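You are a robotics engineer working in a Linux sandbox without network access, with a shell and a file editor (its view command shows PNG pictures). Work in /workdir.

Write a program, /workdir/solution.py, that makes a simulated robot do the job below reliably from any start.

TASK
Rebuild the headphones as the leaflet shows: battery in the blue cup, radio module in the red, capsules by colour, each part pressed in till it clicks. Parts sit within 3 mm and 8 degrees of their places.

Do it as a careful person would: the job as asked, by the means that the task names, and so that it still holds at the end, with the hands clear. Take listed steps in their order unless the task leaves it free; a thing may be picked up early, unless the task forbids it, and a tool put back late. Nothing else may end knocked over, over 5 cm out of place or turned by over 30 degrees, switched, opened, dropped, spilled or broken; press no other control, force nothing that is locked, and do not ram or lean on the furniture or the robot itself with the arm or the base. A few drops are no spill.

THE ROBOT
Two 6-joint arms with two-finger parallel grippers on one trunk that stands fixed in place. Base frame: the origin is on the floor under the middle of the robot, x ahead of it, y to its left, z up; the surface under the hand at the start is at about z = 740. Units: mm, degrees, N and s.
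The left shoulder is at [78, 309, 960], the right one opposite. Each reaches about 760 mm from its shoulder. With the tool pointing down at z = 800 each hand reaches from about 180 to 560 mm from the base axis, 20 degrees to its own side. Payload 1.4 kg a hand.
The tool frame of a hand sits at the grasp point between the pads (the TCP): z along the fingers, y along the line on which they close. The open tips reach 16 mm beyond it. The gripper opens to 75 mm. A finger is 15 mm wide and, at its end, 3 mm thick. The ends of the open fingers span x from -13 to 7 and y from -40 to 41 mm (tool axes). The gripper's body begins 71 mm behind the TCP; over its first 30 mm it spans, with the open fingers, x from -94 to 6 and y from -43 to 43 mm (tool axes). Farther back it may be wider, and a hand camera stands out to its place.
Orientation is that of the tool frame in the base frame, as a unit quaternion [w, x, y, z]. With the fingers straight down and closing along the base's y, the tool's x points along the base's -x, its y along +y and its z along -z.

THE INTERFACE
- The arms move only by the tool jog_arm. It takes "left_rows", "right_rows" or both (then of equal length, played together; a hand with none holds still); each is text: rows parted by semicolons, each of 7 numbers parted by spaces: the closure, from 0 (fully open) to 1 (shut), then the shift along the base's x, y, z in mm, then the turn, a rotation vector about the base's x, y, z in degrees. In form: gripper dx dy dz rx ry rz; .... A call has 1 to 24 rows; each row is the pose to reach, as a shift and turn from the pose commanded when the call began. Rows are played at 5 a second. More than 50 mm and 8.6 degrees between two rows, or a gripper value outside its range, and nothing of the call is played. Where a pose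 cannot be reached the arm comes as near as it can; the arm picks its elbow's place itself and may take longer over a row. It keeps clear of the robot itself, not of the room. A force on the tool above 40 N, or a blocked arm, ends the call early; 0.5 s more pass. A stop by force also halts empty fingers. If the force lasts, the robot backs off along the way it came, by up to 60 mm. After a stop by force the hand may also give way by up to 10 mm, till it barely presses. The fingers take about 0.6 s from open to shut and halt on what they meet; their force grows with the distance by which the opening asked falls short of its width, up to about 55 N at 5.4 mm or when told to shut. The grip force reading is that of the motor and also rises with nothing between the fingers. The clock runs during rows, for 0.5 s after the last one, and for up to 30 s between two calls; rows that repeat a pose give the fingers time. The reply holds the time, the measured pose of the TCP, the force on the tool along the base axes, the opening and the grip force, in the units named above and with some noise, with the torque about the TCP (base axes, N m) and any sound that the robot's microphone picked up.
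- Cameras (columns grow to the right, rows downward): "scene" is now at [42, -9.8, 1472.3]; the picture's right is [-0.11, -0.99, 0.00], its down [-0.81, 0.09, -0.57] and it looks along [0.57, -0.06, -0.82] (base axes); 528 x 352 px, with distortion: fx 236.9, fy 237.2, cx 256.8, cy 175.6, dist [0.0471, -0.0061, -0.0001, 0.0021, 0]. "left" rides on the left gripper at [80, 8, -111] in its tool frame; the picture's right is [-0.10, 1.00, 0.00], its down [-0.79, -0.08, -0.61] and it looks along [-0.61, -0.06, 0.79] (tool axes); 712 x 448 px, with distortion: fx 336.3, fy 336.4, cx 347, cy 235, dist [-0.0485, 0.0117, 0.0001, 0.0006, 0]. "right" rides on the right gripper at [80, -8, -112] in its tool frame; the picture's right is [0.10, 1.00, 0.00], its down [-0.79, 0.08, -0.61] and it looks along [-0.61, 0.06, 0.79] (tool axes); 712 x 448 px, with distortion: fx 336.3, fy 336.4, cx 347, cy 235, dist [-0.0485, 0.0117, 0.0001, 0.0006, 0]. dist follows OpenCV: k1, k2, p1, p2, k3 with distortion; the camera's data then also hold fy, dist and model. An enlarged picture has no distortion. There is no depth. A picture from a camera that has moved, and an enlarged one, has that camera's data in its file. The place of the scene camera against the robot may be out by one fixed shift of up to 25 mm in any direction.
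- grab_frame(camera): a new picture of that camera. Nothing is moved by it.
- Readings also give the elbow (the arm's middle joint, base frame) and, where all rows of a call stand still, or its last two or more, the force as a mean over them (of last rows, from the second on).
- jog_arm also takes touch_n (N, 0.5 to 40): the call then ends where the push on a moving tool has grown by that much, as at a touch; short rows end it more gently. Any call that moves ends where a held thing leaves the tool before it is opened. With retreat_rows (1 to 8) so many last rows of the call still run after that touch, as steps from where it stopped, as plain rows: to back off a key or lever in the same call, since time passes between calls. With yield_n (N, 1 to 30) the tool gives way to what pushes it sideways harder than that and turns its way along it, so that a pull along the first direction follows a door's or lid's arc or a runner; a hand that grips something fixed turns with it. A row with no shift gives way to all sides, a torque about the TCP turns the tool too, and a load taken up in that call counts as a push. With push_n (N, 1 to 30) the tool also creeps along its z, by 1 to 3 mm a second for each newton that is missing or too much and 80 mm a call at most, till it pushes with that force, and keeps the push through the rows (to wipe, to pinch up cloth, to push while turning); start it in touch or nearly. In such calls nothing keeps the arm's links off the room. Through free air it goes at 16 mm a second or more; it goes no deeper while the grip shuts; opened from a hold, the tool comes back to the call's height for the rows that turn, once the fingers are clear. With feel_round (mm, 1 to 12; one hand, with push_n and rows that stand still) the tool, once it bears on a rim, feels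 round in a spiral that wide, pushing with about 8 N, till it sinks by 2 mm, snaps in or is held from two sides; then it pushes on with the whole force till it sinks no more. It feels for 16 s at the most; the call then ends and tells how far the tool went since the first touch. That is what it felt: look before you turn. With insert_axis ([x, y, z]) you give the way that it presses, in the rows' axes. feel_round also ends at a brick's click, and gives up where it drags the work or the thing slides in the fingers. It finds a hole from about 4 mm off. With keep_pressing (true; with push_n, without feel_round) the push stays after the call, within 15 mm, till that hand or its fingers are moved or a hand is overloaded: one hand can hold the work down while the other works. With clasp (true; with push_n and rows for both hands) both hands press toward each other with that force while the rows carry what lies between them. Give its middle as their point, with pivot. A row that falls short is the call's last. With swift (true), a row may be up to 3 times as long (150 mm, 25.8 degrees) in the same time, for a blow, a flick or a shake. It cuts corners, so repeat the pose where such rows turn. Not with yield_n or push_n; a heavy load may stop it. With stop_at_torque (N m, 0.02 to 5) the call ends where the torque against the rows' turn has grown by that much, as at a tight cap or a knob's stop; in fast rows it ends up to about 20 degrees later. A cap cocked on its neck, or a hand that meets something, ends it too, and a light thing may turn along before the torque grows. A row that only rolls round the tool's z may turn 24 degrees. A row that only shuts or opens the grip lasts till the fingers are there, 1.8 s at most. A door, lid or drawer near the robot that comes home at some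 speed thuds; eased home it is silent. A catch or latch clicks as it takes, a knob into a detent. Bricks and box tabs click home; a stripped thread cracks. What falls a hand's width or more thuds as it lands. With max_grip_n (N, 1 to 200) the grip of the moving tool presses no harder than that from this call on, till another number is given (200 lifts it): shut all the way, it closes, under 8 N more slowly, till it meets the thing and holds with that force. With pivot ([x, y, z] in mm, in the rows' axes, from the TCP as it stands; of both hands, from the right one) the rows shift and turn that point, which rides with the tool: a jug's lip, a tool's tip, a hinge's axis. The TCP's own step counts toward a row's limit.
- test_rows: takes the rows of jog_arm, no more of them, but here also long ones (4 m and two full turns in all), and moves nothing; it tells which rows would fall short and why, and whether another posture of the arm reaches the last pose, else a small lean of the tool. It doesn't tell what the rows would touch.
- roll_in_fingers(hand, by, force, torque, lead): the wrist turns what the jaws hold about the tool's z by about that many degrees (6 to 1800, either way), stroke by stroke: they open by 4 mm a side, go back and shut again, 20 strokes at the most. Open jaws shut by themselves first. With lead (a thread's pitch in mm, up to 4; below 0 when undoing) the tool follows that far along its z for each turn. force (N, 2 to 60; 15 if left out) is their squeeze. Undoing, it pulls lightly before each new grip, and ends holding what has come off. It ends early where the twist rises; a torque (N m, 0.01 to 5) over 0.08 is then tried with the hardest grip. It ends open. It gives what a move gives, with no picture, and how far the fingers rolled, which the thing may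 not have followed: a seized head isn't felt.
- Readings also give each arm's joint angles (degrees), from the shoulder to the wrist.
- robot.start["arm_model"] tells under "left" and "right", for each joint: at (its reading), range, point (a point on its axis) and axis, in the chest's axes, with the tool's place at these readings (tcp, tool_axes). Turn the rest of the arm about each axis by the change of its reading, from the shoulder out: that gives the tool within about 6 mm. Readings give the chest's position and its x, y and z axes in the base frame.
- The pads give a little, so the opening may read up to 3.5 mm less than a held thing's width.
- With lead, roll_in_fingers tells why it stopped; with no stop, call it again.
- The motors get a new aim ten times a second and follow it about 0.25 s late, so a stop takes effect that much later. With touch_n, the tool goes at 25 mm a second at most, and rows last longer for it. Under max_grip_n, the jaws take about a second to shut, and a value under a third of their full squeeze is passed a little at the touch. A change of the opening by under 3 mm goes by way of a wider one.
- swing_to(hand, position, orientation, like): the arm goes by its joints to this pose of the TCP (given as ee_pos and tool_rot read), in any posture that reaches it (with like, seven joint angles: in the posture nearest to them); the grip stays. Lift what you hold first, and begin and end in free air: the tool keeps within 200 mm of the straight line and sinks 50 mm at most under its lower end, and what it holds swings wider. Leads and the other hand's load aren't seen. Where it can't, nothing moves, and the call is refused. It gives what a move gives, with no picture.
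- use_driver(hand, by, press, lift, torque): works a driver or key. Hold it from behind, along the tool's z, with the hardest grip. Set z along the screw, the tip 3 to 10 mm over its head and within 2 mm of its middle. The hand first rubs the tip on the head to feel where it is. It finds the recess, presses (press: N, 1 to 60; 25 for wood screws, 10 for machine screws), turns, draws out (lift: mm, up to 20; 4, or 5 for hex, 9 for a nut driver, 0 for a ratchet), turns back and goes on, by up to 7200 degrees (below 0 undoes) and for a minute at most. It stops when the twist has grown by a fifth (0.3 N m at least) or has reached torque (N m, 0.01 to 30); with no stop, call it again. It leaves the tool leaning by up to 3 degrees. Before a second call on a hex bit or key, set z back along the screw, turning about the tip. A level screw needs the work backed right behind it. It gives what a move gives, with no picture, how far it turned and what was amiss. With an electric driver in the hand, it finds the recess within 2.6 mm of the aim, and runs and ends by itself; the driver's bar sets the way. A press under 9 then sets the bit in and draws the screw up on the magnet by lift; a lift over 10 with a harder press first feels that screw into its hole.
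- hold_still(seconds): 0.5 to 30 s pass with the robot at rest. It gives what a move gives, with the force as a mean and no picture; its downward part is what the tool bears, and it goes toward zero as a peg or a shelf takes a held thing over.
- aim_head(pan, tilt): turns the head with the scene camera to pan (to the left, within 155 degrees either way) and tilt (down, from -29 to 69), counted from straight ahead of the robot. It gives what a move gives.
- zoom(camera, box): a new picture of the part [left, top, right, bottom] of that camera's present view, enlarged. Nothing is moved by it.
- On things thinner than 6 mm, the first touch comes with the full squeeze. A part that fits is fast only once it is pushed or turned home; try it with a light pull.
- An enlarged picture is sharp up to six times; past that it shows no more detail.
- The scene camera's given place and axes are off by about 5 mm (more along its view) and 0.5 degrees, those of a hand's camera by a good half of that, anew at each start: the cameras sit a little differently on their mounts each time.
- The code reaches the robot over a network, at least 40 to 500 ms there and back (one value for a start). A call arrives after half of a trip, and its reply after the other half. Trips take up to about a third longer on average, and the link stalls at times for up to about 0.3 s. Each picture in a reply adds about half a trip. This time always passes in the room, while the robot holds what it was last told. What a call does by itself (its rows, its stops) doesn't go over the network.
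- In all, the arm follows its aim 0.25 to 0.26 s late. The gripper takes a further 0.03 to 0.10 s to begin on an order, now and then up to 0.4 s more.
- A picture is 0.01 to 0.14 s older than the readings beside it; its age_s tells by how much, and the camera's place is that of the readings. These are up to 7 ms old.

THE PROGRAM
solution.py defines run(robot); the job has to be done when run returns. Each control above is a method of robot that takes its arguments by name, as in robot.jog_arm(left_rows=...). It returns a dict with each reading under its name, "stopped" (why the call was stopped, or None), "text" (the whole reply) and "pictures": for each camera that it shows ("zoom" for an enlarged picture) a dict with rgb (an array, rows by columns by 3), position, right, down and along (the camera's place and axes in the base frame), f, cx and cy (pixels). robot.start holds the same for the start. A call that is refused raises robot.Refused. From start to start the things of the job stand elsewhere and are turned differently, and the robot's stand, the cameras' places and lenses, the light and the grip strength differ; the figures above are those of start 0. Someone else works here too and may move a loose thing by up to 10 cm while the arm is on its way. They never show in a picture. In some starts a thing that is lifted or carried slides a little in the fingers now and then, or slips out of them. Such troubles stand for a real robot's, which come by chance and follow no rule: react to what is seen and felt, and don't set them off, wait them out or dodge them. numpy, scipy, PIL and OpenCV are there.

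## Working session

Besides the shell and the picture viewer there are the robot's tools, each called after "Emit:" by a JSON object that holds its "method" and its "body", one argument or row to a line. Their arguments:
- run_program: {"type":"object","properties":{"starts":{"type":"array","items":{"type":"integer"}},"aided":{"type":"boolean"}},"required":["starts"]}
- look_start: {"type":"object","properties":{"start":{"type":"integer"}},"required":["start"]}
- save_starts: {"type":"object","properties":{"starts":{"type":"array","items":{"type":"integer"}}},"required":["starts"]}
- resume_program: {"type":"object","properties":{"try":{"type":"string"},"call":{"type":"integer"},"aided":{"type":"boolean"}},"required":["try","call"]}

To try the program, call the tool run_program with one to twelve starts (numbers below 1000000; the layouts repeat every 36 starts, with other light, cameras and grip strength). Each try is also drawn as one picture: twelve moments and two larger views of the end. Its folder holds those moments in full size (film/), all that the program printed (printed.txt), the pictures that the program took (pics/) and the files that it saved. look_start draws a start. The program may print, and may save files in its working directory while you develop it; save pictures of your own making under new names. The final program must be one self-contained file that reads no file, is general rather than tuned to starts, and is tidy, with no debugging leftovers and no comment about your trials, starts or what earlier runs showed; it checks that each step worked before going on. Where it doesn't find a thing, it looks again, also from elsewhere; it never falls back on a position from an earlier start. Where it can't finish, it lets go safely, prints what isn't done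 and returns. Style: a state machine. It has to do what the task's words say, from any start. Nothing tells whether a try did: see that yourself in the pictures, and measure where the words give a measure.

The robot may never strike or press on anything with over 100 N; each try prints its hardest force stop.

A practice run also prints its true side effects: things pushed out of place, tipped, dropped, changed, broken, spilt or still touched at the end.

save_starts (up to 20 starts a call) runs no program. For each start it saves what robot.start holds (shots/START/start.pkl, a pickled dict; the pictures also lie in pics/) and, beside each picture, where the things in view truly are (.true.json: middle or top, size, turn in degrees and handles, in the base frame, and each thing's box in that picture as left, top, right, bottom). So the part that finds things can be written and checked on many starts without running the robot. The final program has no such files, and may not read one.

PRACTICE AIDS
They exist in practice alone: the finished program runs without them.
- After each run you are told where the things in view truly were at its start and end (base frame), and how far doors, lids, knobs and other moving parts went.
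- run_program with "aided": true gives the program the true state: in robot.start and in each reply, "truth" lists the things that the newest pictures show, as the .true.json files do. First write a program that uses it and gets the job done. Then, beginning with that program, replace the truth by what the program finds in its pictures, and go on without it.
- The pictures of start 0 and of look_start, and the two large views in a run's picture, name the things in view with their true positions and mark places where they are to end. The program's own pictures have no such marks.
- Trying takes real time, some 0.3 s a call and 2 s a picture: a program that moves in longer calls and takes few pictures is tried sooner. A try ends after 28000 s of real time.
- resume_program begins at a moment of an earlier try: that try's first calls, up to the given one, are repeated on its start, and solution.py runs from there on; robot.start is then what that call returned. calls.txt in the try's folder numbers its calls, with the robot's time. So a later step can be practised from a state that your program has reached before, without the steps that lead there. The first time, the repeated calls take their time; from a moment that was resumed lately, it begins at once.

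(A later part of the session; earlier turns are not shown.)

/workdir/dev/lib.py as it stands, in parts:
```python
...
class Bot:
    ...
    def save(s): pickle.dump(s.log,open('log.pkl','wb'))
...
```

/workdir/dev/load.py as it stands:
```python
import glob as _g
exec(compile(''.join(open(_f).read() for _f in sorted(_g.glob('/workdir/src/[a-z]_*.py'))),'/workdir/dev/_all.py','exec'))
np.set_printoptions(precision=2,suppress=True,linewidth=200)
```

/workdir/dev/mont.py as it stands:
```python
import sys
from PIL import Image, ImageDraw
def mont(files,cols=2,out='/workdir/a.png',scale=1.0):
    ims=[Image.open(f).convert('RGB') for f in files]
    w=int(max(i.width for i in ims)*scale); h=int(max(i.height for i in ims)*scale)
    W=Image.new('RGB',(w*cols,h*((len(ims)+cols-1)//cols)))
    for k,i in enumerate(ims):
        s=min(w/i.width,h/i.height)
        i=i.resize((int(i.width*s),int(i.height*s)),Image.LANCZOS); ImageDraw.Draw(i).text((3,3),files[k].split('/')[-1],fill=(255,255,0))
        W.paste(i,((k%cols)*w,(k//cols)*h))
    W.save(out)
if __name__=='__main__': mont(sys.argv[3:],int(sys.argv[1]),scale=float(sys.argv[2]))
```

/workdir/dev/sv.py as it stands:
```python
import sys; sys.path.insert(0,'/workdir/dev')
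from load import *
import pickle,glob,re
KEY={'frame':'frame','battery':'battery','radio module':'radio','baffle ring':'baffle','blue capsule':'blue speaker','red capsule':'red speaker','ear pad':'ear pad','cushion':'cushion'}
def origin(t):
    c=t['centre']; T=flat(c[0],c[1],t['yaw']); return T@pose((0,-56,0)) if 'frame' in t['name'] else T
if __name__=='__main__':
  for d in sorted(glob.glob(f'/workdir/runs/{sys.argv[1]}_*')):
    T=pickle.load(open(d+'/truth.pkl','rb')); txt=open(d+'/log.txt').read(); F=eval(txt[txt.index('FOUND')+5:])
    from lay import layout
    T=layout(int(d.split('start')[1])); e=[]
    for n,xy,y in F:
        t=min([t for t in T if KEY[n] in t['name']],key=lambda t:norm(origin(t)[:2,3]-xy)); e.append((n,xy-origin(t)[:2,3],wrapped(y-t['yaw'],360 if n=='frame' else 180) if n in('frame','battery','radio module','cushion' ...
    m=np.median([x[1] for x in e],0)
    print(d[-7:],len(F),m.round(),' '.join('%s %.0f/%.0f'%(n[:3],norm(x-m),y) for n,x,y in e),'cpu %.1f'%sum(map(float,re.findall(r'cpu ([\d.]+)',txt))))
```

View /workdir/runs/035_start24/film.png

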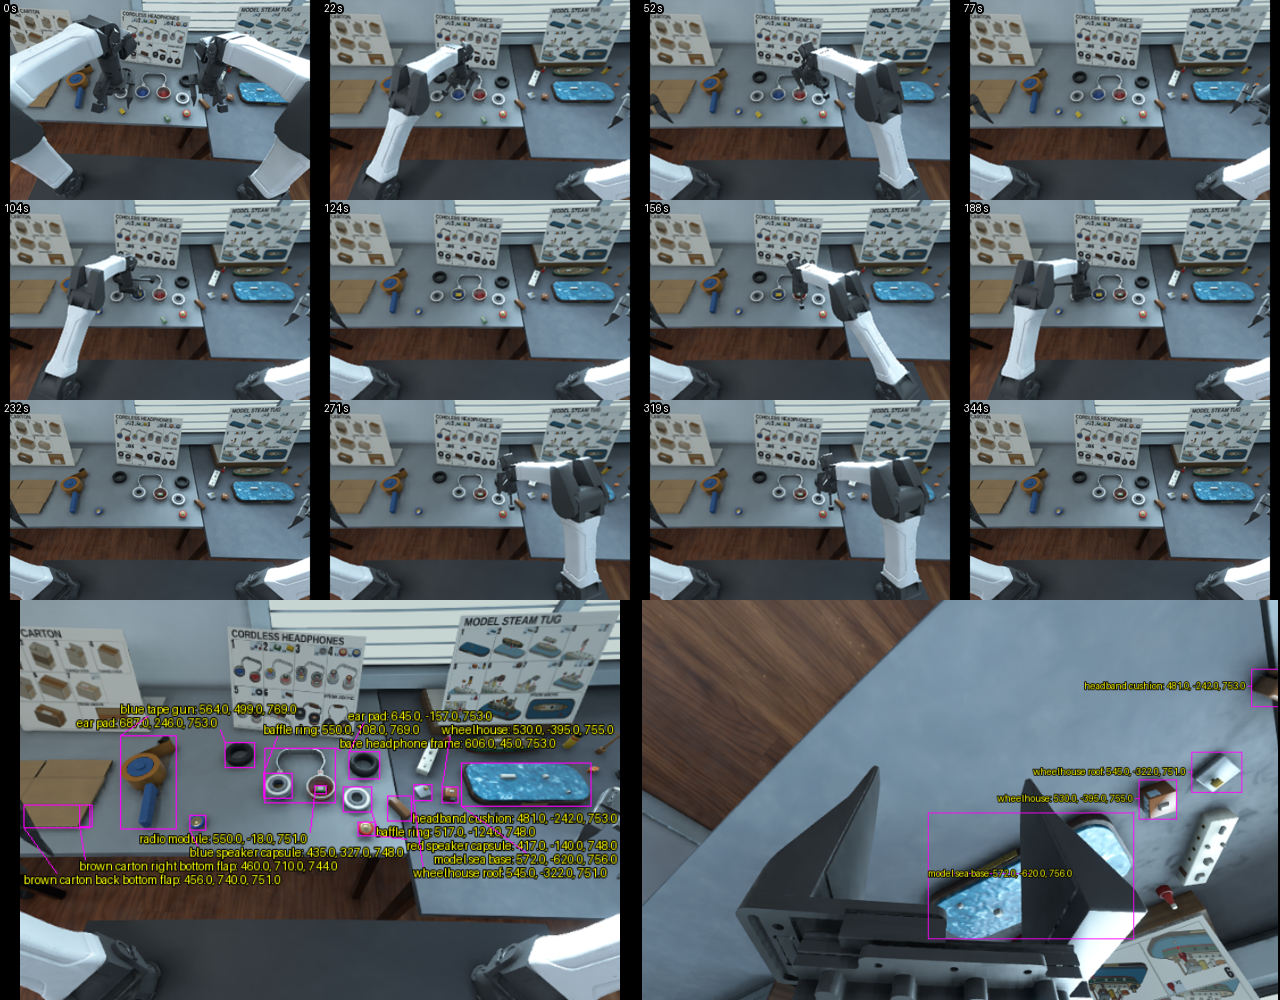

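View /workdir/runs/035_start28/film.png

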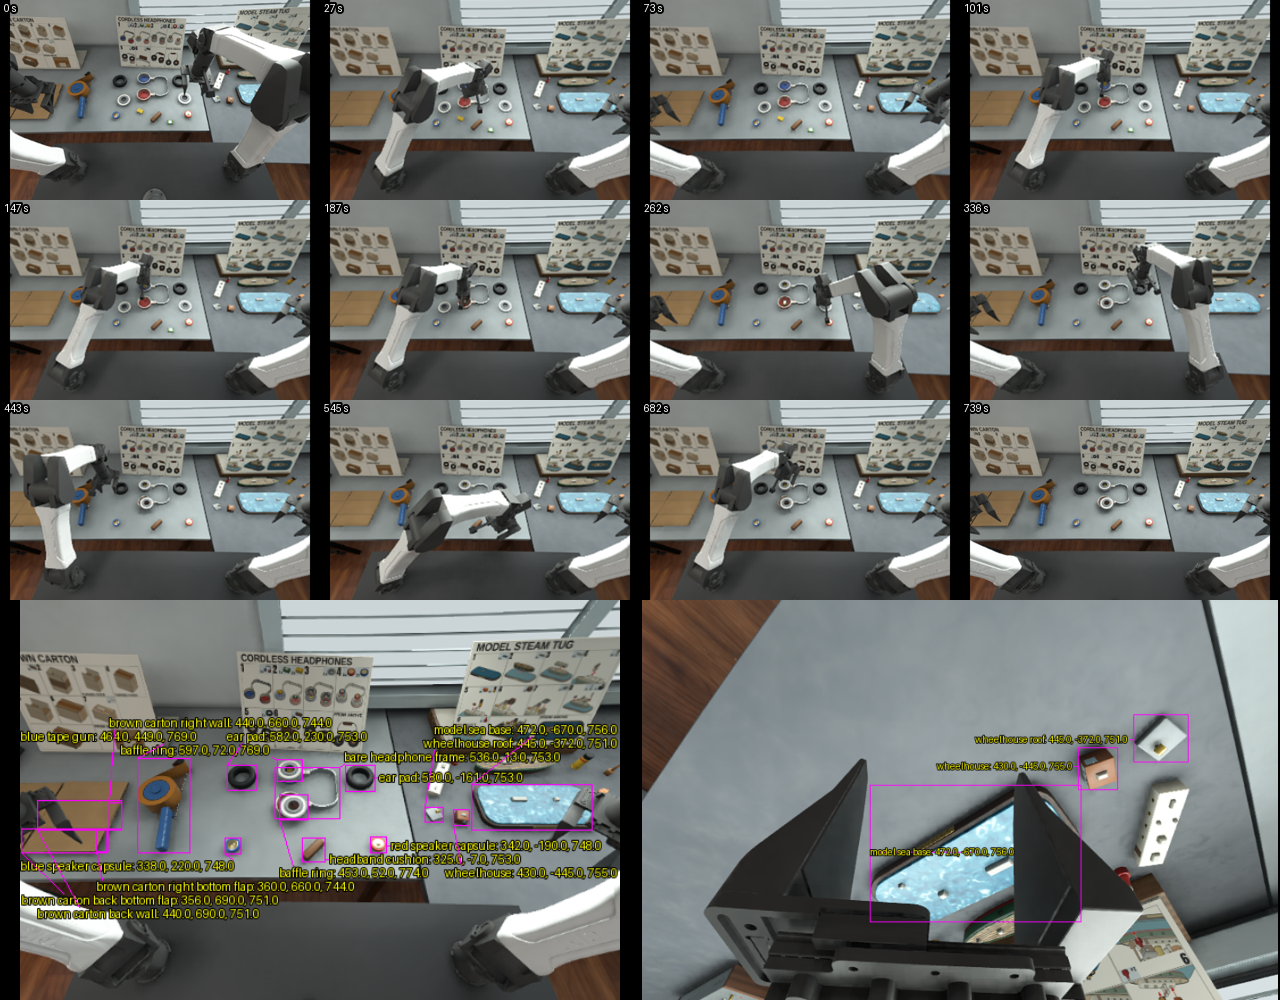

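```bash
cd /workdir; sed -n '140,231p' runs/035_start24/calls.txt | cut -c1-60 | awk '{printf "%s:%s:%s  ", $1,$2,$4}'; echo; echo;  sed -n '120,467p' runs/035_start28/calls.txt | cut -c1-60 | awk '{printf "%s:%s ", $1,substr($4,1,1)}'; cat dev/devjob.py
```

```text
140:209.5:hold_still  141:209.6:grab_frame  142:211.7:jog_arm  143:217.2:jog_arm  144:218.6:jog_arm  145:223.6:jog_arm  146:224.6:hold_still  147:224.7:grab_frame  148:226.8:jog_arm  149:231.8:jog_arm  150:231.8:grab_frame  151:231.9:zoom  152:232.0:zoom  153:232.1:zoom  154:232.2:zoom  155:237.3:jog_arm  156:238.4:hold_still  157:238.4:grab_frame  158:239.8:jog_arm  159:242.8:jog_arm  160:243.8:hold_still  161:243.9:grab_frame  162:247.0:jog_arm  163:248.1:hold_still  164:248.1:grab_frame  165:250.3:jog_arm  166:255.3:jog_arm  167:255.3:grab_frame  168:255.4:zoom  169:255.5:zoom  170:255.6:zoom  171:255.7:zoom  172:260.8:jog_arm  173:261.9:hold_still  174:262.0:grab_frame  175:263.3:jog_arm  176:266.3:jog_arm  177:267.4:hold_still  178:267.6:grab_frame  179:270.7:jog_arm  180:271.8:hold_still  181:271.8:grab_frame  182:274.1:jog_arm  183:279.0:jog_arm  184:279.1:grab_frame  185:279.2:zoom  186:279.2:zoom  187:279.3:zoom  188:279.4:zoom  189:284.6:jog_arm  190:285.6:hold_still  191:285.7:grab_frame  192:287.0:jog_arm  193:290.0:jog_arm  194:291.0:hold_still  195:291.1:grab_frame  196:294.2:jog_arm  197:295.2:hold_still  198:295.3:grab_frame  199:297.4:jog_arm  200:302.4:jog_arm  201:302.4:grab_frame  202:302.5:zoom  203:302.6:zoom  204:302.7:zoom  205:302.8:zoom  206:308.0:jog_arm  207:309.1:hold_still  208:309.1:grab_frame  209:310.5:jog_arm  210:313.5:jog_arm  211:314.5:hold_still  212:314.6:grab_frame  213:317.7:jog_arm  214:318.7:hold_still  215:318.8:grab_frame  216:321.0:jog_arm  217:325.9:jog_arm  218:326.0:grab_frame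  219:326.1:zoom  220:326.2:zoom  221:326.3:zoom  222:326.4:zoom  223:331.5:jog_arm  224:332.6:hold_still  225:332.6:grab_frame  226:334.1:jog_arm  227:337.0:jog_arm  228:338.1:hold_still  229:338.1:grab_frame  230:339.6:jog_arm  231:344.4:jog_arm  

120:g 121:j 122:j 123:j 124:j 125:j 126:j 127:j 128:j 129:j 130:j 131:j 132:h 133:g 134:j 135:j 136:h 137:g 138:j 139:h 140:g 141:j 142:j 143:j 144:h 145:g 146:j 147:j 148:h 149:g 150:j 151:j 152:h 153:g 154:j 155:j 156:j 157:j 158:j 159:j 160:j 161:j 162:j 163:j 164:j 165:h 166:g 167:j 168:j 169:j 170:j 171:h 172:g 173:j 174:h 175:g 176:j 177:j 178:j 179:h 180:g 181:j 182:j 183:h 184:g 185:j 186:j 187:j 188:j 189:j 190:j 191:h 192:g 193:j 194:h 195:g 196:j 197:h 198:g 199:j 200:j 201:h 202:g 203:j 204:h 205:g 206:j 207:h 208:g 209:j 210:h 211:g 212:j 213:j 214:h 215:g 216:j 217:j 218:j 219:j 220:h 221:g 222:j 223:h 224:g 225:j 226:j 227:j 228:h 229:g 230:j 231:h 232:g 233:j 234:h 235:g 236:j 237:h 238:g 239:j 240:j 241:j 242:g 243:z 244:z 245:z 246:z 247:j 248:h 249:g 250:j 251:h 252:g 253:j 254:h 255:g 256:j 257:j 258:h 259:g 260:j 261:h 262:g 263:j 264:h 265:g 266:j 267:h 268:g 269:j 270:j 271:h 272:g 273:j 274:j 275:j 276:j 277:h 278:g 279:j 280:h 281:g 282:j 283:j 284:j 285:h 286:g 287:j 288:h 289:g 290:j 291:h 292:g 293:j 294:h 295:g 296:j 297:j 298:j 299:g 300:z 301:z 302:z 303:z 304:j 305:h 306:g 307:j 308:h 309:g 310:j 311:h 312:g 313:j 314:h 315:g 316:j 317:h 318:g 319:j 320:h 321:g 322:j 323:h 324:g 325:j 326:j 327:h 328:g 329:j 330:j 331:j 332:j 333:h 334:g 335:j 336:h 337:g 338:j 339:j 340:j 341:h 342:g 343:j 344:h 345:g 346:j 347:h 348:g 349:j 350:h 351:g 352:j 353:j 354:j 355:g 356:z 357:z 358:z 359:z 360:j 361:h 362:g 363:j 364:h 365:g 366:j 367:h 368:g 369:j 370:j 371:h 372:g 373:j 374:h 375:g 376:j 377:h 378:g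 379:j 380:h 381:g 382:j 383:j 384:h 385:g 386:j 387:j 388:j 389:j 390:h 391:g 392:j 393:h 394:g 395:j 396:j 397:j 398:h 399:g 400:j 401:h 402:g 403:j 404:h 405:g 406:j 407:h 408:g 409:j 410:j 411:j 412:g 413:z 414:z 415:z 416:z 417:j 418:h 419:g 420:j 421:h 422:g 423:j 424:h 425:g 426:j 427:h 428:g 429:j 430:h 431:g 432:j 433:h 434:g 435:j 436:h 437:g 438:j 439:j 440:h 441:g 442:j 443:j 444:j 445:j 446:h 447:g 448:j 449:h 450:g 451:j 452:j 453:j 454:h 455:g 456:j 457:h 458:g 459:j 460:h 461:g 462:j 463:h 464:g 465:j 466:j 467:j """dev-only runner: logs states and compares with truth"""
import sys; sys.path.insert(0,'/workdir/dev')
import load, devlog, pickle, time, traceback
from load import *
from sv import KEY,origin
def tr(L,name): return [t for t in L.truth if KEY[name] in t['name'] or (name=='frame' and t['name'].endswith('headphones'))]
def main(robot,stop=lambda job,state:False,hook=None):
    L=devlog.install(vars(load),robot); job=Job(L); L.job=job
    sh=Job.see_held
    def see_held(self,shot,*a):
        old=self.held; ok=sh(self,shot,*a); f=shot.last
        L.p('    held',ok>.45,'share %.2f n %d'%(f.share,f.count),'change',gap(old,self.held).round(1),'vs nominal',gap(inverse(self.move.hold),self.held).round(1))
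        if a[0] is SLID: L.p('    NOTE slid',gap(old,self.held).round(1))
        L.draw(shot,self.move.thing.kind.shape,f.pose,(255,0,255))
        L.recs.append((L.n,'held '+self.move.thing.kind.name,f.pose,list(shot.covers),f.share))
        return ok
    Job.see_held=see_held
    tv=Arm.travel
    def travel(self,target,*a):
        ok=tv(self,target,*a); L.p('    ' +('travel' if ok else 'NOTE travel failed'),gap(self.tool,target).round(1)); return ok
    Arm.travel=travel
    la=World.look_around
    def look_around(self,*a):
        L.quiet=True; m=la(self,*a); L.quiet=False
        if m: L.p('    NOTE neighbour moved')
        return m
    World.look_around=look_around
    mm=Arm.measure_mount
    def measure_mount(self,shot):
        ok=mm(self,shot); L.p('    mount',ok,gap(self.given_mount,self.mount).round(2)); return ok
    Arm.measure_mount=measure_mount
    pl=Arm.play; job.pressing=False
    def play(self,*a,**k):
        r=pl(self,*a,**k)
        if job.pressing: L.p('        rest',gap(self.tool,job.target).round(1),'lag',gap(self.aim,self.read)[:3].round(1))
        return r
    Arm.play=play
    pd=Job.press_down
    def press_down(self):
        job.pressing=True; pd(self); job.pressing=False
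    Job.press_down=press_down
    if hook: hook(L,job)
    state=job.set_up; t0=time.time()
    try:
        while state and not stop(job,state):
            m=job.move
            L.p('STATE',state.__name__,'real %.0f'%(time.time()-t0),*((m.side,m.thing.kind.name,m.width,'pitch %.0f'%(np.degrees(np.arccos(-m.hold[2,2]))*(1 if m.hold[2,0]<=1e-6 else -1)),m.step and m.step.cup,'' if m.step else gap(m.thing.pose,m.goal).round()) if state.__name__=='approach' else ()))
            name=state.__name__; state=state()
            if name in('inspect',):
                L.p('    CLICKED',job.clicked(),'off [0.1 0 0 0 0 0]')
                F=[t for t in L.truth if 'frame' in t['name'] or t['name'].endswith('headphones')]
                for t in L.truth:
                    if F and (KEY[job.move.thing.kind.name] in t['name'] or t is F[0]) and any(k in t['name'] for k in list(KEY.values())+['headphones']) and norm(np.subtract(t['centre'],F[0]['centre']))<125:
                        L.p('    TRUTH',t['name'],t['centre'],t.get('yaw'),t.get('tilt'),t.get('foot_top_z'),apply(inverse(origin(F[0])),t['centre']).round(1))
    except Exception:
        L.p(traceback.format_exc()); print(traceback.format_exc()[-600:])
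    pickle.dump(L.recs,open('recs.pkl','wb'))
    L.p('END real %.0f cpu %.0f'%(time.time()-t0,time.process_time()-L.t0))
```

```bash
cd /workdir; P=runs/035_start24/pics; ls $P | grep png | tr '\n' ' '; python3 dev/mont.py 3 0.8 $P/141_*.png $P/147_*.png $P/157_*.png $P/161_*.png $P/164_*.png $P/174_*.png; cp a.png b.png;  P=runs/035_start28/pics; echo; ls $P | grep png | tr '\n' ' '; grep -v "jog_arm\|hold_still\|grab_frame\|zoom" runs/035_start28/calls.txt; sed -n 150,160p runs/035_start28/calls.txt
```

```text
000_left.png 000_right.png 000_scene.png 005_scene.png 006_zoom.png 007_zoom.png 008_zoom.png 009_zoom.png 014_left.png 019_left.png 024_left.png 033_right.png 037_right.png 043_right.png 051_left.png 054_left.png 060_left.png 065_left.png 068_left.png 082_left.png 092_right.png 095_right.png 102_right.png 107_right.png 111_right.png 123_right.png 131_left.png 134_left.png 140_left.png 144_left.png 150_left.png 166_left.png 173_right.png 176_scene.png 177_zoom.png 178_zoom.png 179_zoom.png 180_zoom.png 183_right.png 187_right.png 191_right.png 194_scene.png 195_zoom.png 196_zoom.png 197_zoom.png 198_zoom.png 201_right.png 205_right.png 209_right.png 212_scene.png 213_zoom.png 214_zoom.png 215_zoom.png 216_zoom.png 219_right.png 223_right.png 227_right.png 230_scene.png 231_zoom.png 232_zoom.png 233_zoom.png 234_zoom.png 237_right.png 241_right.png 245_right.png 248_scene.png 249_zoom.png 250_zoom.png 251_zoom.png 252_zoom.png 255_right.png 259_right.png 
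000_left.png 000_right.png 000_scene.png 005_scene.png 006_zoom.png 007_zoom.png 008_zoom.png 009_zoom.png 014_left.png 018_left.png 023_left.png 032_right.png 037_right.png 042_right.png 051_left.png 055_left.png 061_left.png 066_left.png 069_left.png 074_left.png 102_left.png 108_left.png 121_left.png 126_left.png 129_left.png 135_left.png 139_left.png 143_left.png 157_left.png 161_left.png 165_left.png 170_left.png 175_left.png 179_left.png 193_left.png 200_right.png 203_right.png 209_right.png 213_right.png 222_left.png 225_left.png 229_left.png 233_left.png 236_left.png 239_left.png 243_left.png 247_left.png 254_right.png 257_right.png 262_left.png 266_left.png 269_left.png 272_left.png 277_scene.png 278_zoom.png 279_zoom.png 280_zoom.png 281_zoom.png 284_left.png 287_left.png 290_left.png 295_left.png 298_left.png 301_left.png 304_left.png 308_left.png 315_right.png 318_right.png 324_left.png 327_left.png 330_left.png 333_left.png 337_scene.png 338_zoom.png 339_zoom.png 340_zoom.png 341_zoom.png 344_left.png 347_left.png 350_left.png 353_left.png 357_left.png 360_left.png 363_left.png 367_left.png 374_right.png 377_right.png 382_left.png 385_left.png 388_left.png 392_left.png 396_scene.png 397_zoom.png 398_zoom.png 399_zoom.png 400_zoom.png 403_left.png 406_left.png 409_left.png 413_left.png 416_left.png 420_left.png 423_left.png 427_left.png 433_right.png 436_right.png 442_left.png 445_left.png 448_left.png 451_left.png 455_scene.png 456_zoom.png 457_zoom.png 458_zoom.png 459_zoom.png 462_left.png 465_left.png 468_left.png 471_left.png 474_left.png 477_left.png 481_left.png 485_left.png 491_right.png 494_right.png 499_left.png 503_left.png 506_left.png 509_left.png 1 1.1 s aim_head
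150 223.2 s jog_arm
151 224.0 s jog_arm
152 225.1 s hold_still
153 225.2 s grab_frame
154 226.2 s jog_arm
155 227.0 s jog_arm
156 227.8 s jog_arm
157 228.6 s jog_arm
158 229.6 s jog_arm
159 230.4 s jog_arm
160 231.2 s jog_armTraceback (most recent call last):
  File "/workdir/dev/mont.py", line 12, in <module>
    if __name__=='__main__': mont(sys.argv[3:],int(sys.argv[1]),scale=float(sys.argv[2]))
                             ~~~~^^^^^^^^^^^^^^^^^^^^^^^^^^^^^^^^^^^^^^^^^^^^^^^^^^^^^^^^
  File "/workdir/dev/mont.py", line 4, in mont
    ims=[Image.open(f).convert('RGB') for f in files]
         ~~~~~~~~~~^^^
    fp = builtins.open(filename, "rb")
FileNotFoundError: [Errno 2] No such file or directory: 'runs/035_start24/pics/141_*.png'
```

View /workdir/b.png

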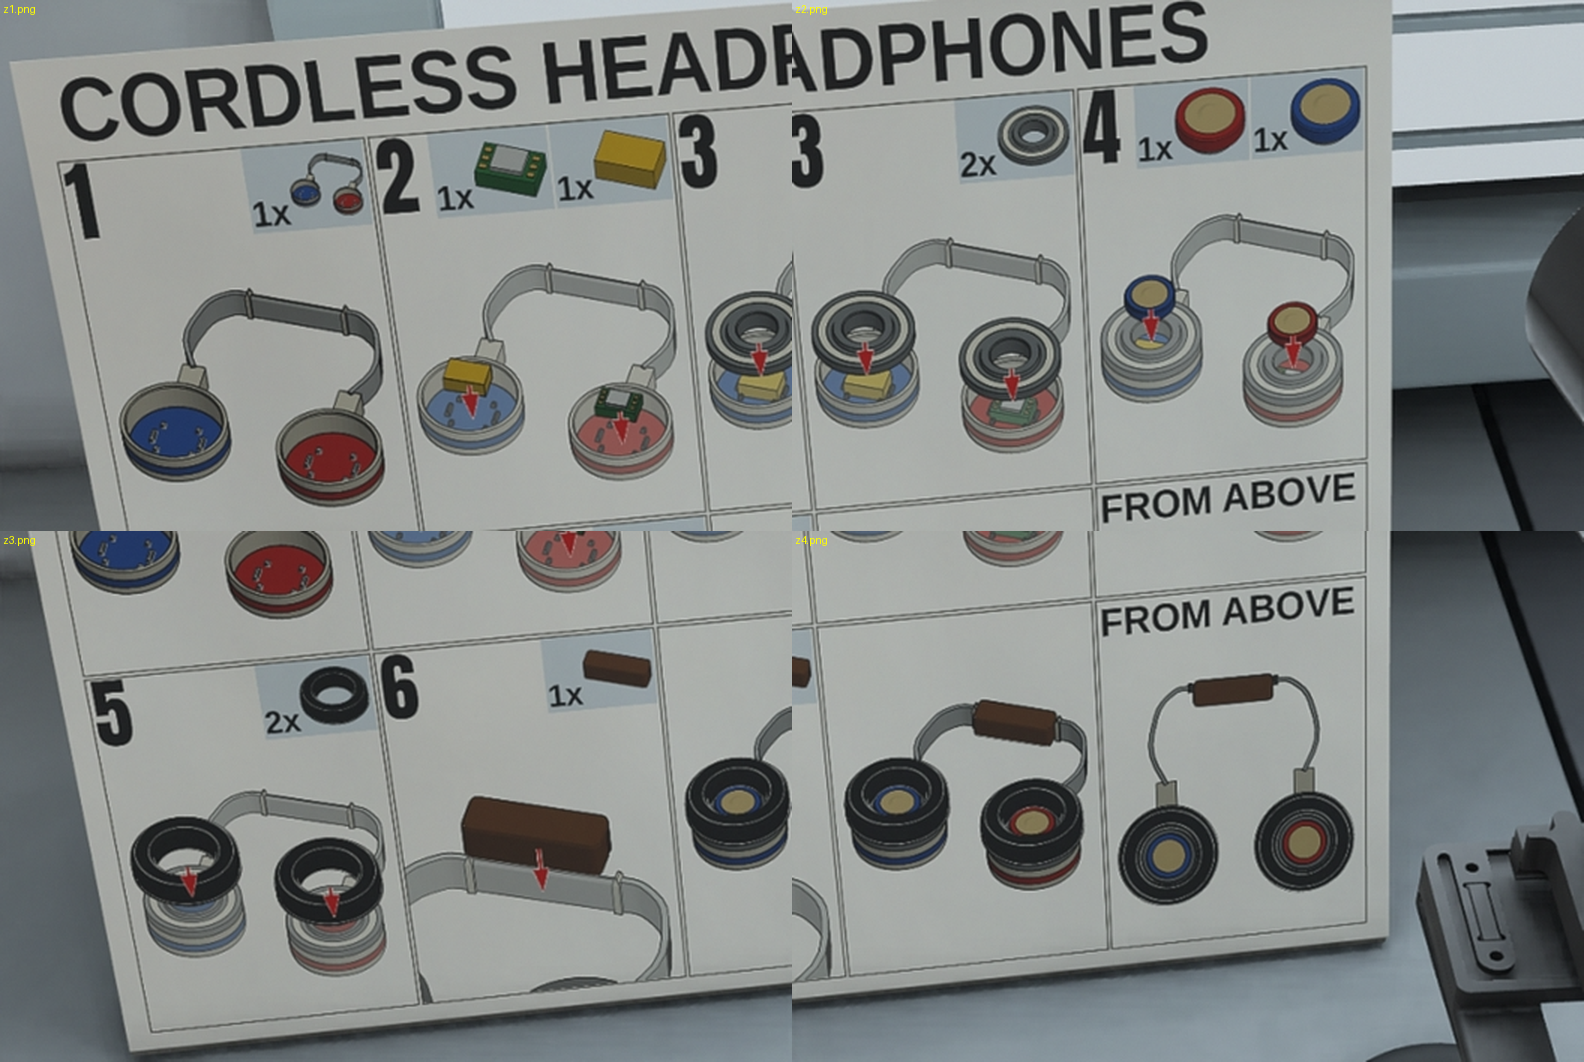

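```bash
cd /workdir; P=runs/035_start24/pics; python3 dev/mont.py 3 0.8 $P/173_*.png $P/183_*.png $P/187_*.png $P/191_*.png $P/180_*.png $P/179_*.png; cp a.png b.png;  P=runs/035_start28/pics; python3 dev/mont.py 3 0.75 $P/{066,069,074,102,108,121,126,129,135,139,143,157}_*.png
```

```text
(no output)
```

View /workdir/b.png

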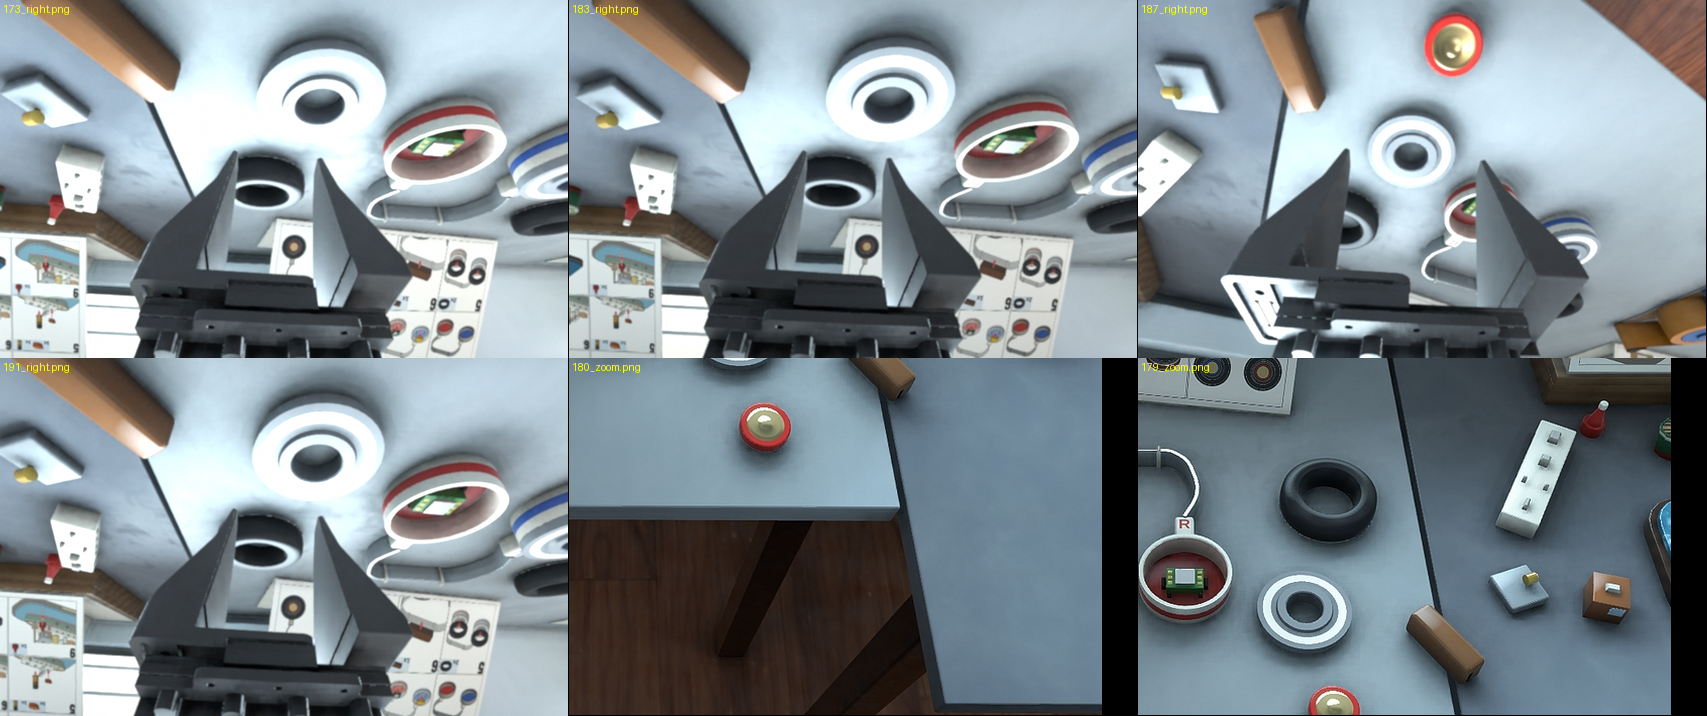

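View /workdir/a.png

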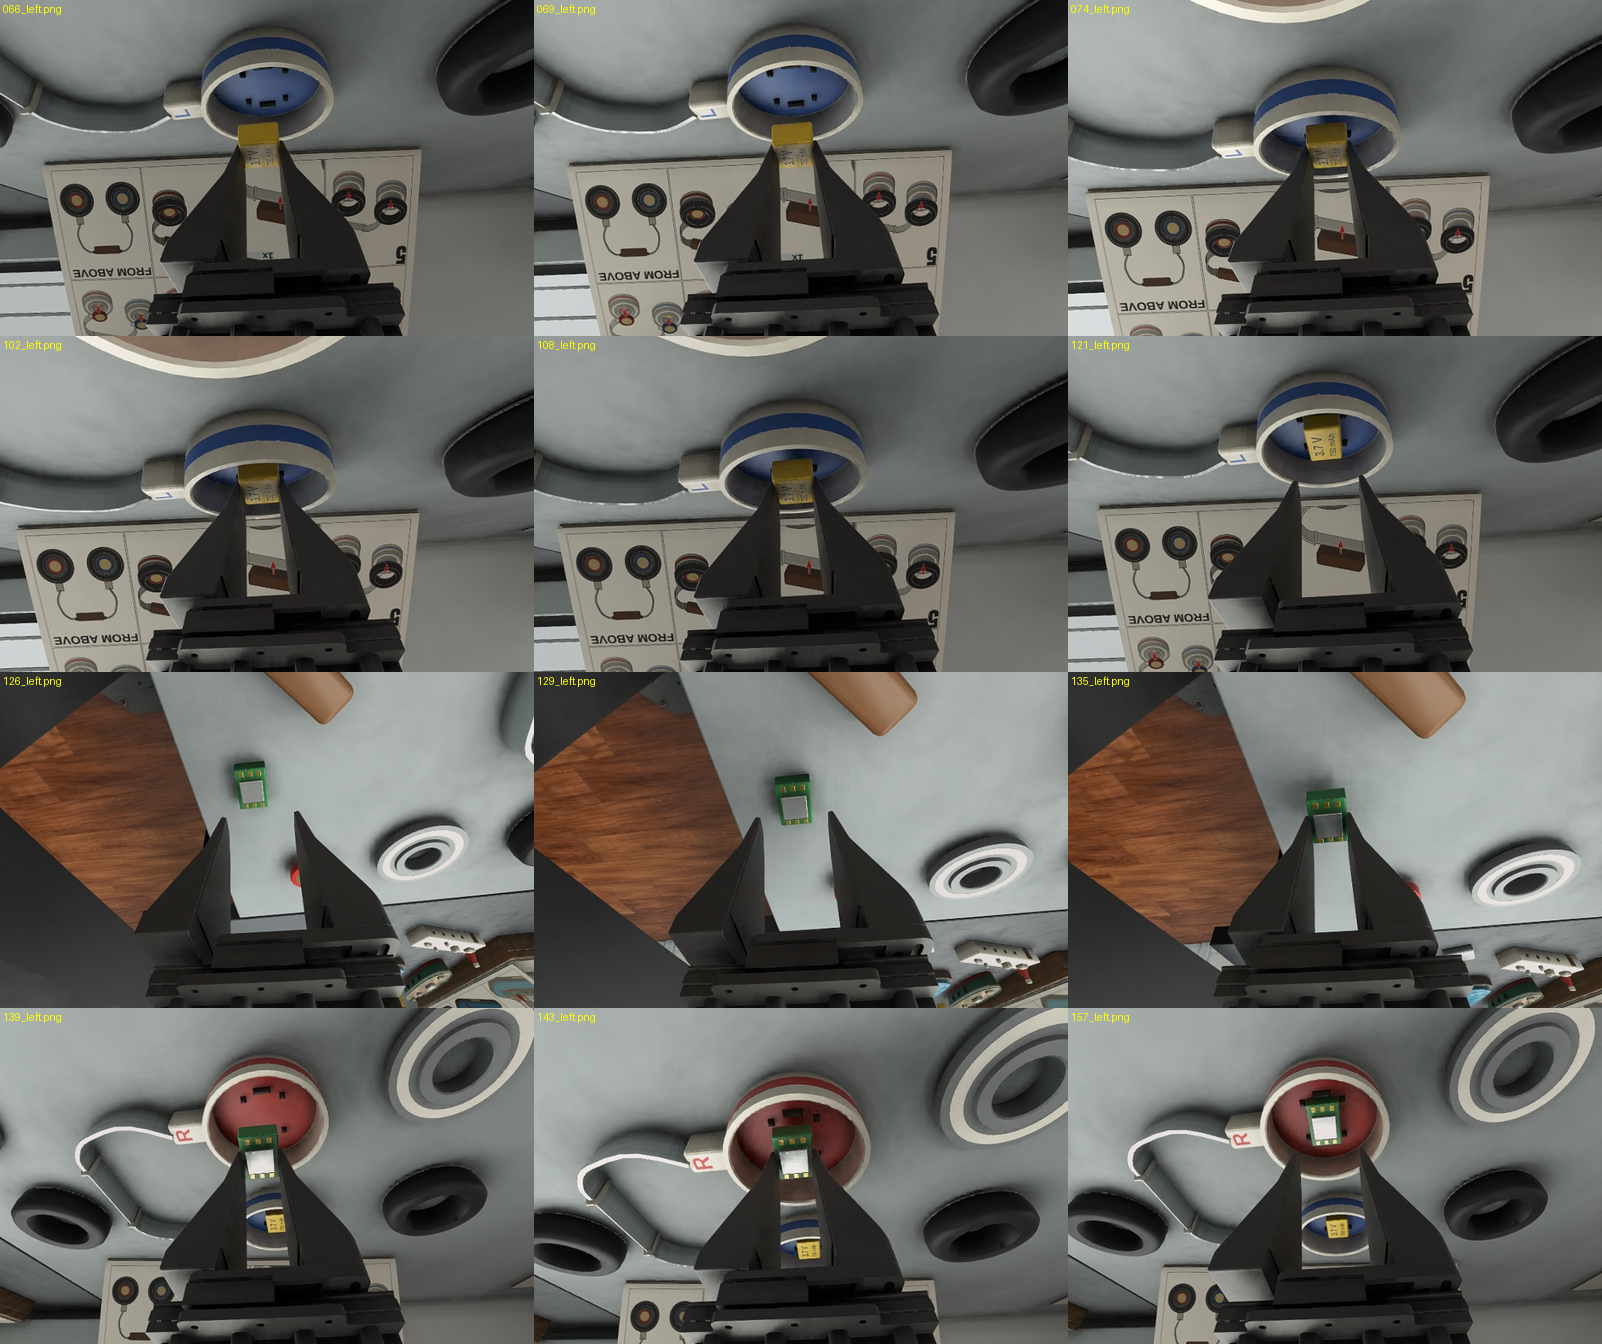

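```bash
cd /workdir; P=runs/035_start28/pics; python3 dev/mont.py 3 0.75 $P/{193,200,203,209,213,222,225,229,233}_*.png
```

```text
(no output)
```

View /workdir/a.png

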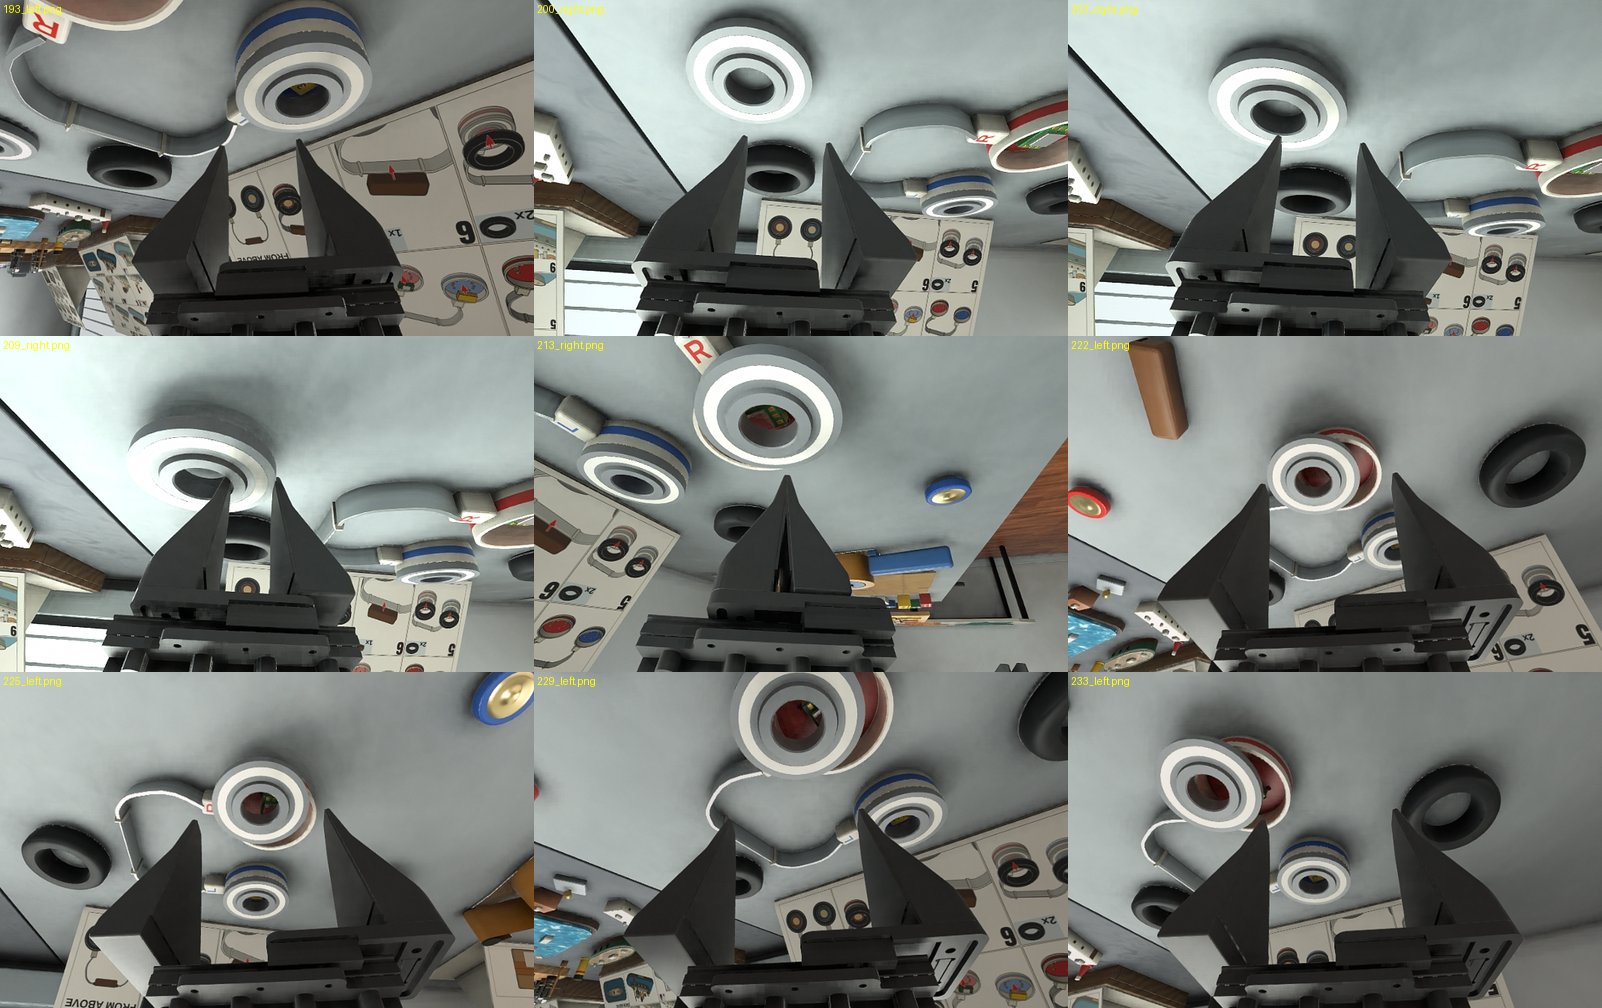

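```bash
cd /workdir; ls dev; cat dev/load.py; cat dev/sv.py | head -40; python3 - <<'E'
from PIL import Image
import numpy as np
im=np.array(Image.open('/workdir/runs/035_start24/pics/173_right.png').convert('RGB'))
for y in range(45,180,4): print(y,im[y,400].tolist(), '   x',320+(y-45)*5//4, im[120,320+(y-45)*5//4].tolist())
Image.fromarray(im[30:200,300:510]).resize((1050,850),Image.LANCZOS).save('/workdir/a.png')
E
cat runs/035_start24/pics/173_right.json
```

```text
__pycache__
brief.py
build.py
c1.py
deck.pkl
devjob.py
devlog.py
devsol.sh
e1.py
e1_0.pkl
e1_5.pkl
e1_7.pkl
e2.py
e20.py
e21.py
e3.py
e4.py
e5.py
e6.py
e7.py
e8.py
ed.py
f1.py
f2.py
g1.pkl
g1.py
g2.py
g3.py
geo.py
h1.py
h2.py
k1.py
k2.py
l2.py
lay.py
lib.py
load.py
mont.py
off.py
p.py
p1.py
q1.py
s1.py
s2.py
show.sh
sp.py
sv.py
tr.sh
x1.py
x2.py
y1.py
import glob as _g
exec(compile(''.join(open(_f).read() for _f in sorted(_g.glob('/workdir/src/[a-z]_*.py'))),'/workdir/dev/_all.py','exec'))
np.set_printoptions(precision=2,suppress=True,linewidth=200)
import sys; sys.path.insert(0,'/workdir/dev')
from load import *
import pickle,glob,re
KEY={'frame':'frame','battery':'battery','radio module':'radio','baffle ring':'baffle','blue capsule':'blue speaker','red capsule':'red speaker','ear pad':'ear pad','cushion':'cushion'}
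def origin(t):
    c=t['centre']; T=flat(c[0],c[1],t['yaw']); return T@pose((0,-56,0)) if 'frame' in t['name'] else T
if __name__=='__main__':
  for d in sorted(glob.glob(f'/workdir/runs/{sys.argv[1]}_*')):
    T=pickle.load(open(d+'/truth.pkl','rb')); txt=open(d+'/log.txt').read(); F=eval(txt[txt.index('FOUND')+5:])
    from lay import layout
    T=layout(int(d.split('start')[1])); e=[]
    for n,xy,y in F:
        t=min([t for t in T if KEY[n] in t['name']],key=lambda t:norm(origin(t)[:2,3]-xy)); e.append((n,xy-origin(t)[:2,3],wrapped(y-t['yaw'],360 if n=='frame' else 180) if n in('frame','battery','radio module','cushion') else 0))
    m=np.median([x[1] for x in e],0)
    print(d[-7:],len(F),m.round(),' '.join('%s %.0f/%.0f'%(n[:3],norm(x-m),y) for n,x,y in e),'cpu %.1f'%sum(map(float,re.findall(r'cpu ([\d.]+)',txt))))
45 [65, 74, 80]    x 320 [215, 238, 248]
49 [61, 69, 75]    x 325 [255, 255, 255]
53 [84, 93, 101]    x 330 [255, 254, 255]
57 [93, 103, 113]    x 335 [255, 255, 254]
61 [150, 165, 178]    x 340 [254, 254, 254]
65 [220, 244, 254]    x 345 [255, 255, 255]
69 [229, 251, 254]    x 350 [254, 254, 254]
73 [253, 254, 253]    x 355 [205, 223, 232]
77 [253, 253, 254]    x 360 [247, 255, 255]
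81 [254, 254, 254]    x 365 [255, 255, 255]
85 [253, 255, 255]    x 370 [255, 254, 254]
89 [212, 236, 249]    x 375 [255, 255, 255]
93 [126, 141, 152]    x 380 [80, 93, 101]
97 [98, 111, 120]    x 385 [99, 111, 120]
101 [253, 255, 255]    x 390 [112, 127, 136]
105 [254, 255, 254]    x 395 [120, 136, 145]
109 [251, 255, 255]    x 400 [125, 141, 152]
113 [143, 163, 174]    x 405 [125, 141, 151]
117 [138, 156, 167]    x 410 [118, 133, 141]
121 [121, 136, 146]    x 415 [103, 117, 124]
125 [98, 111, 118]    x 420 [89, 100, 107]
129 [68, 79, 85]    x 425 [73, 84, 91]
133 [52, 60, 65]    x 430 [251, 255, 255]
137 [42, 48, 53]    x 435 [255, 255, 255]
141 [49, 56, 63]    x 440 [255, 255, 255]
145 [60, 67, 76]    x 445 [252, 255, 255]
149 [65, 73, 83]    x 450 [209, 229, 240]
153 [86, 98, 110]    x 455 [250, 255, 255]
157 [252, 255, 255]    x 460 [255, 255, 255]
161 [255, 254, 255]    x 465 [255, 255, 255]
165 [253, 252, 253]    x 470 [255, 255, 255]
169 [255, 255, 255]    x 475 [255, 255, 255]
173 [254, 254, 254]    x 480 [252, 255, 255]
177 [255, 255, 255]    x 485 [185, 209, 222]
{"position": [391.5, -162.5, 880.4], "right": [-0.0812, 0.9967, 0.001], "down": [0.4563, 0.0363, 0.8891], "along": [0.8861, 0.0727, -0.4578], "f": 336.3, "cx": 347.0, "cy": 235.0, "fy": 336.4, "dist": [-0.0485, 0.0117, 0.0001, 0.0006, 0], "model": "radial", "age_s": 0.031}
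```

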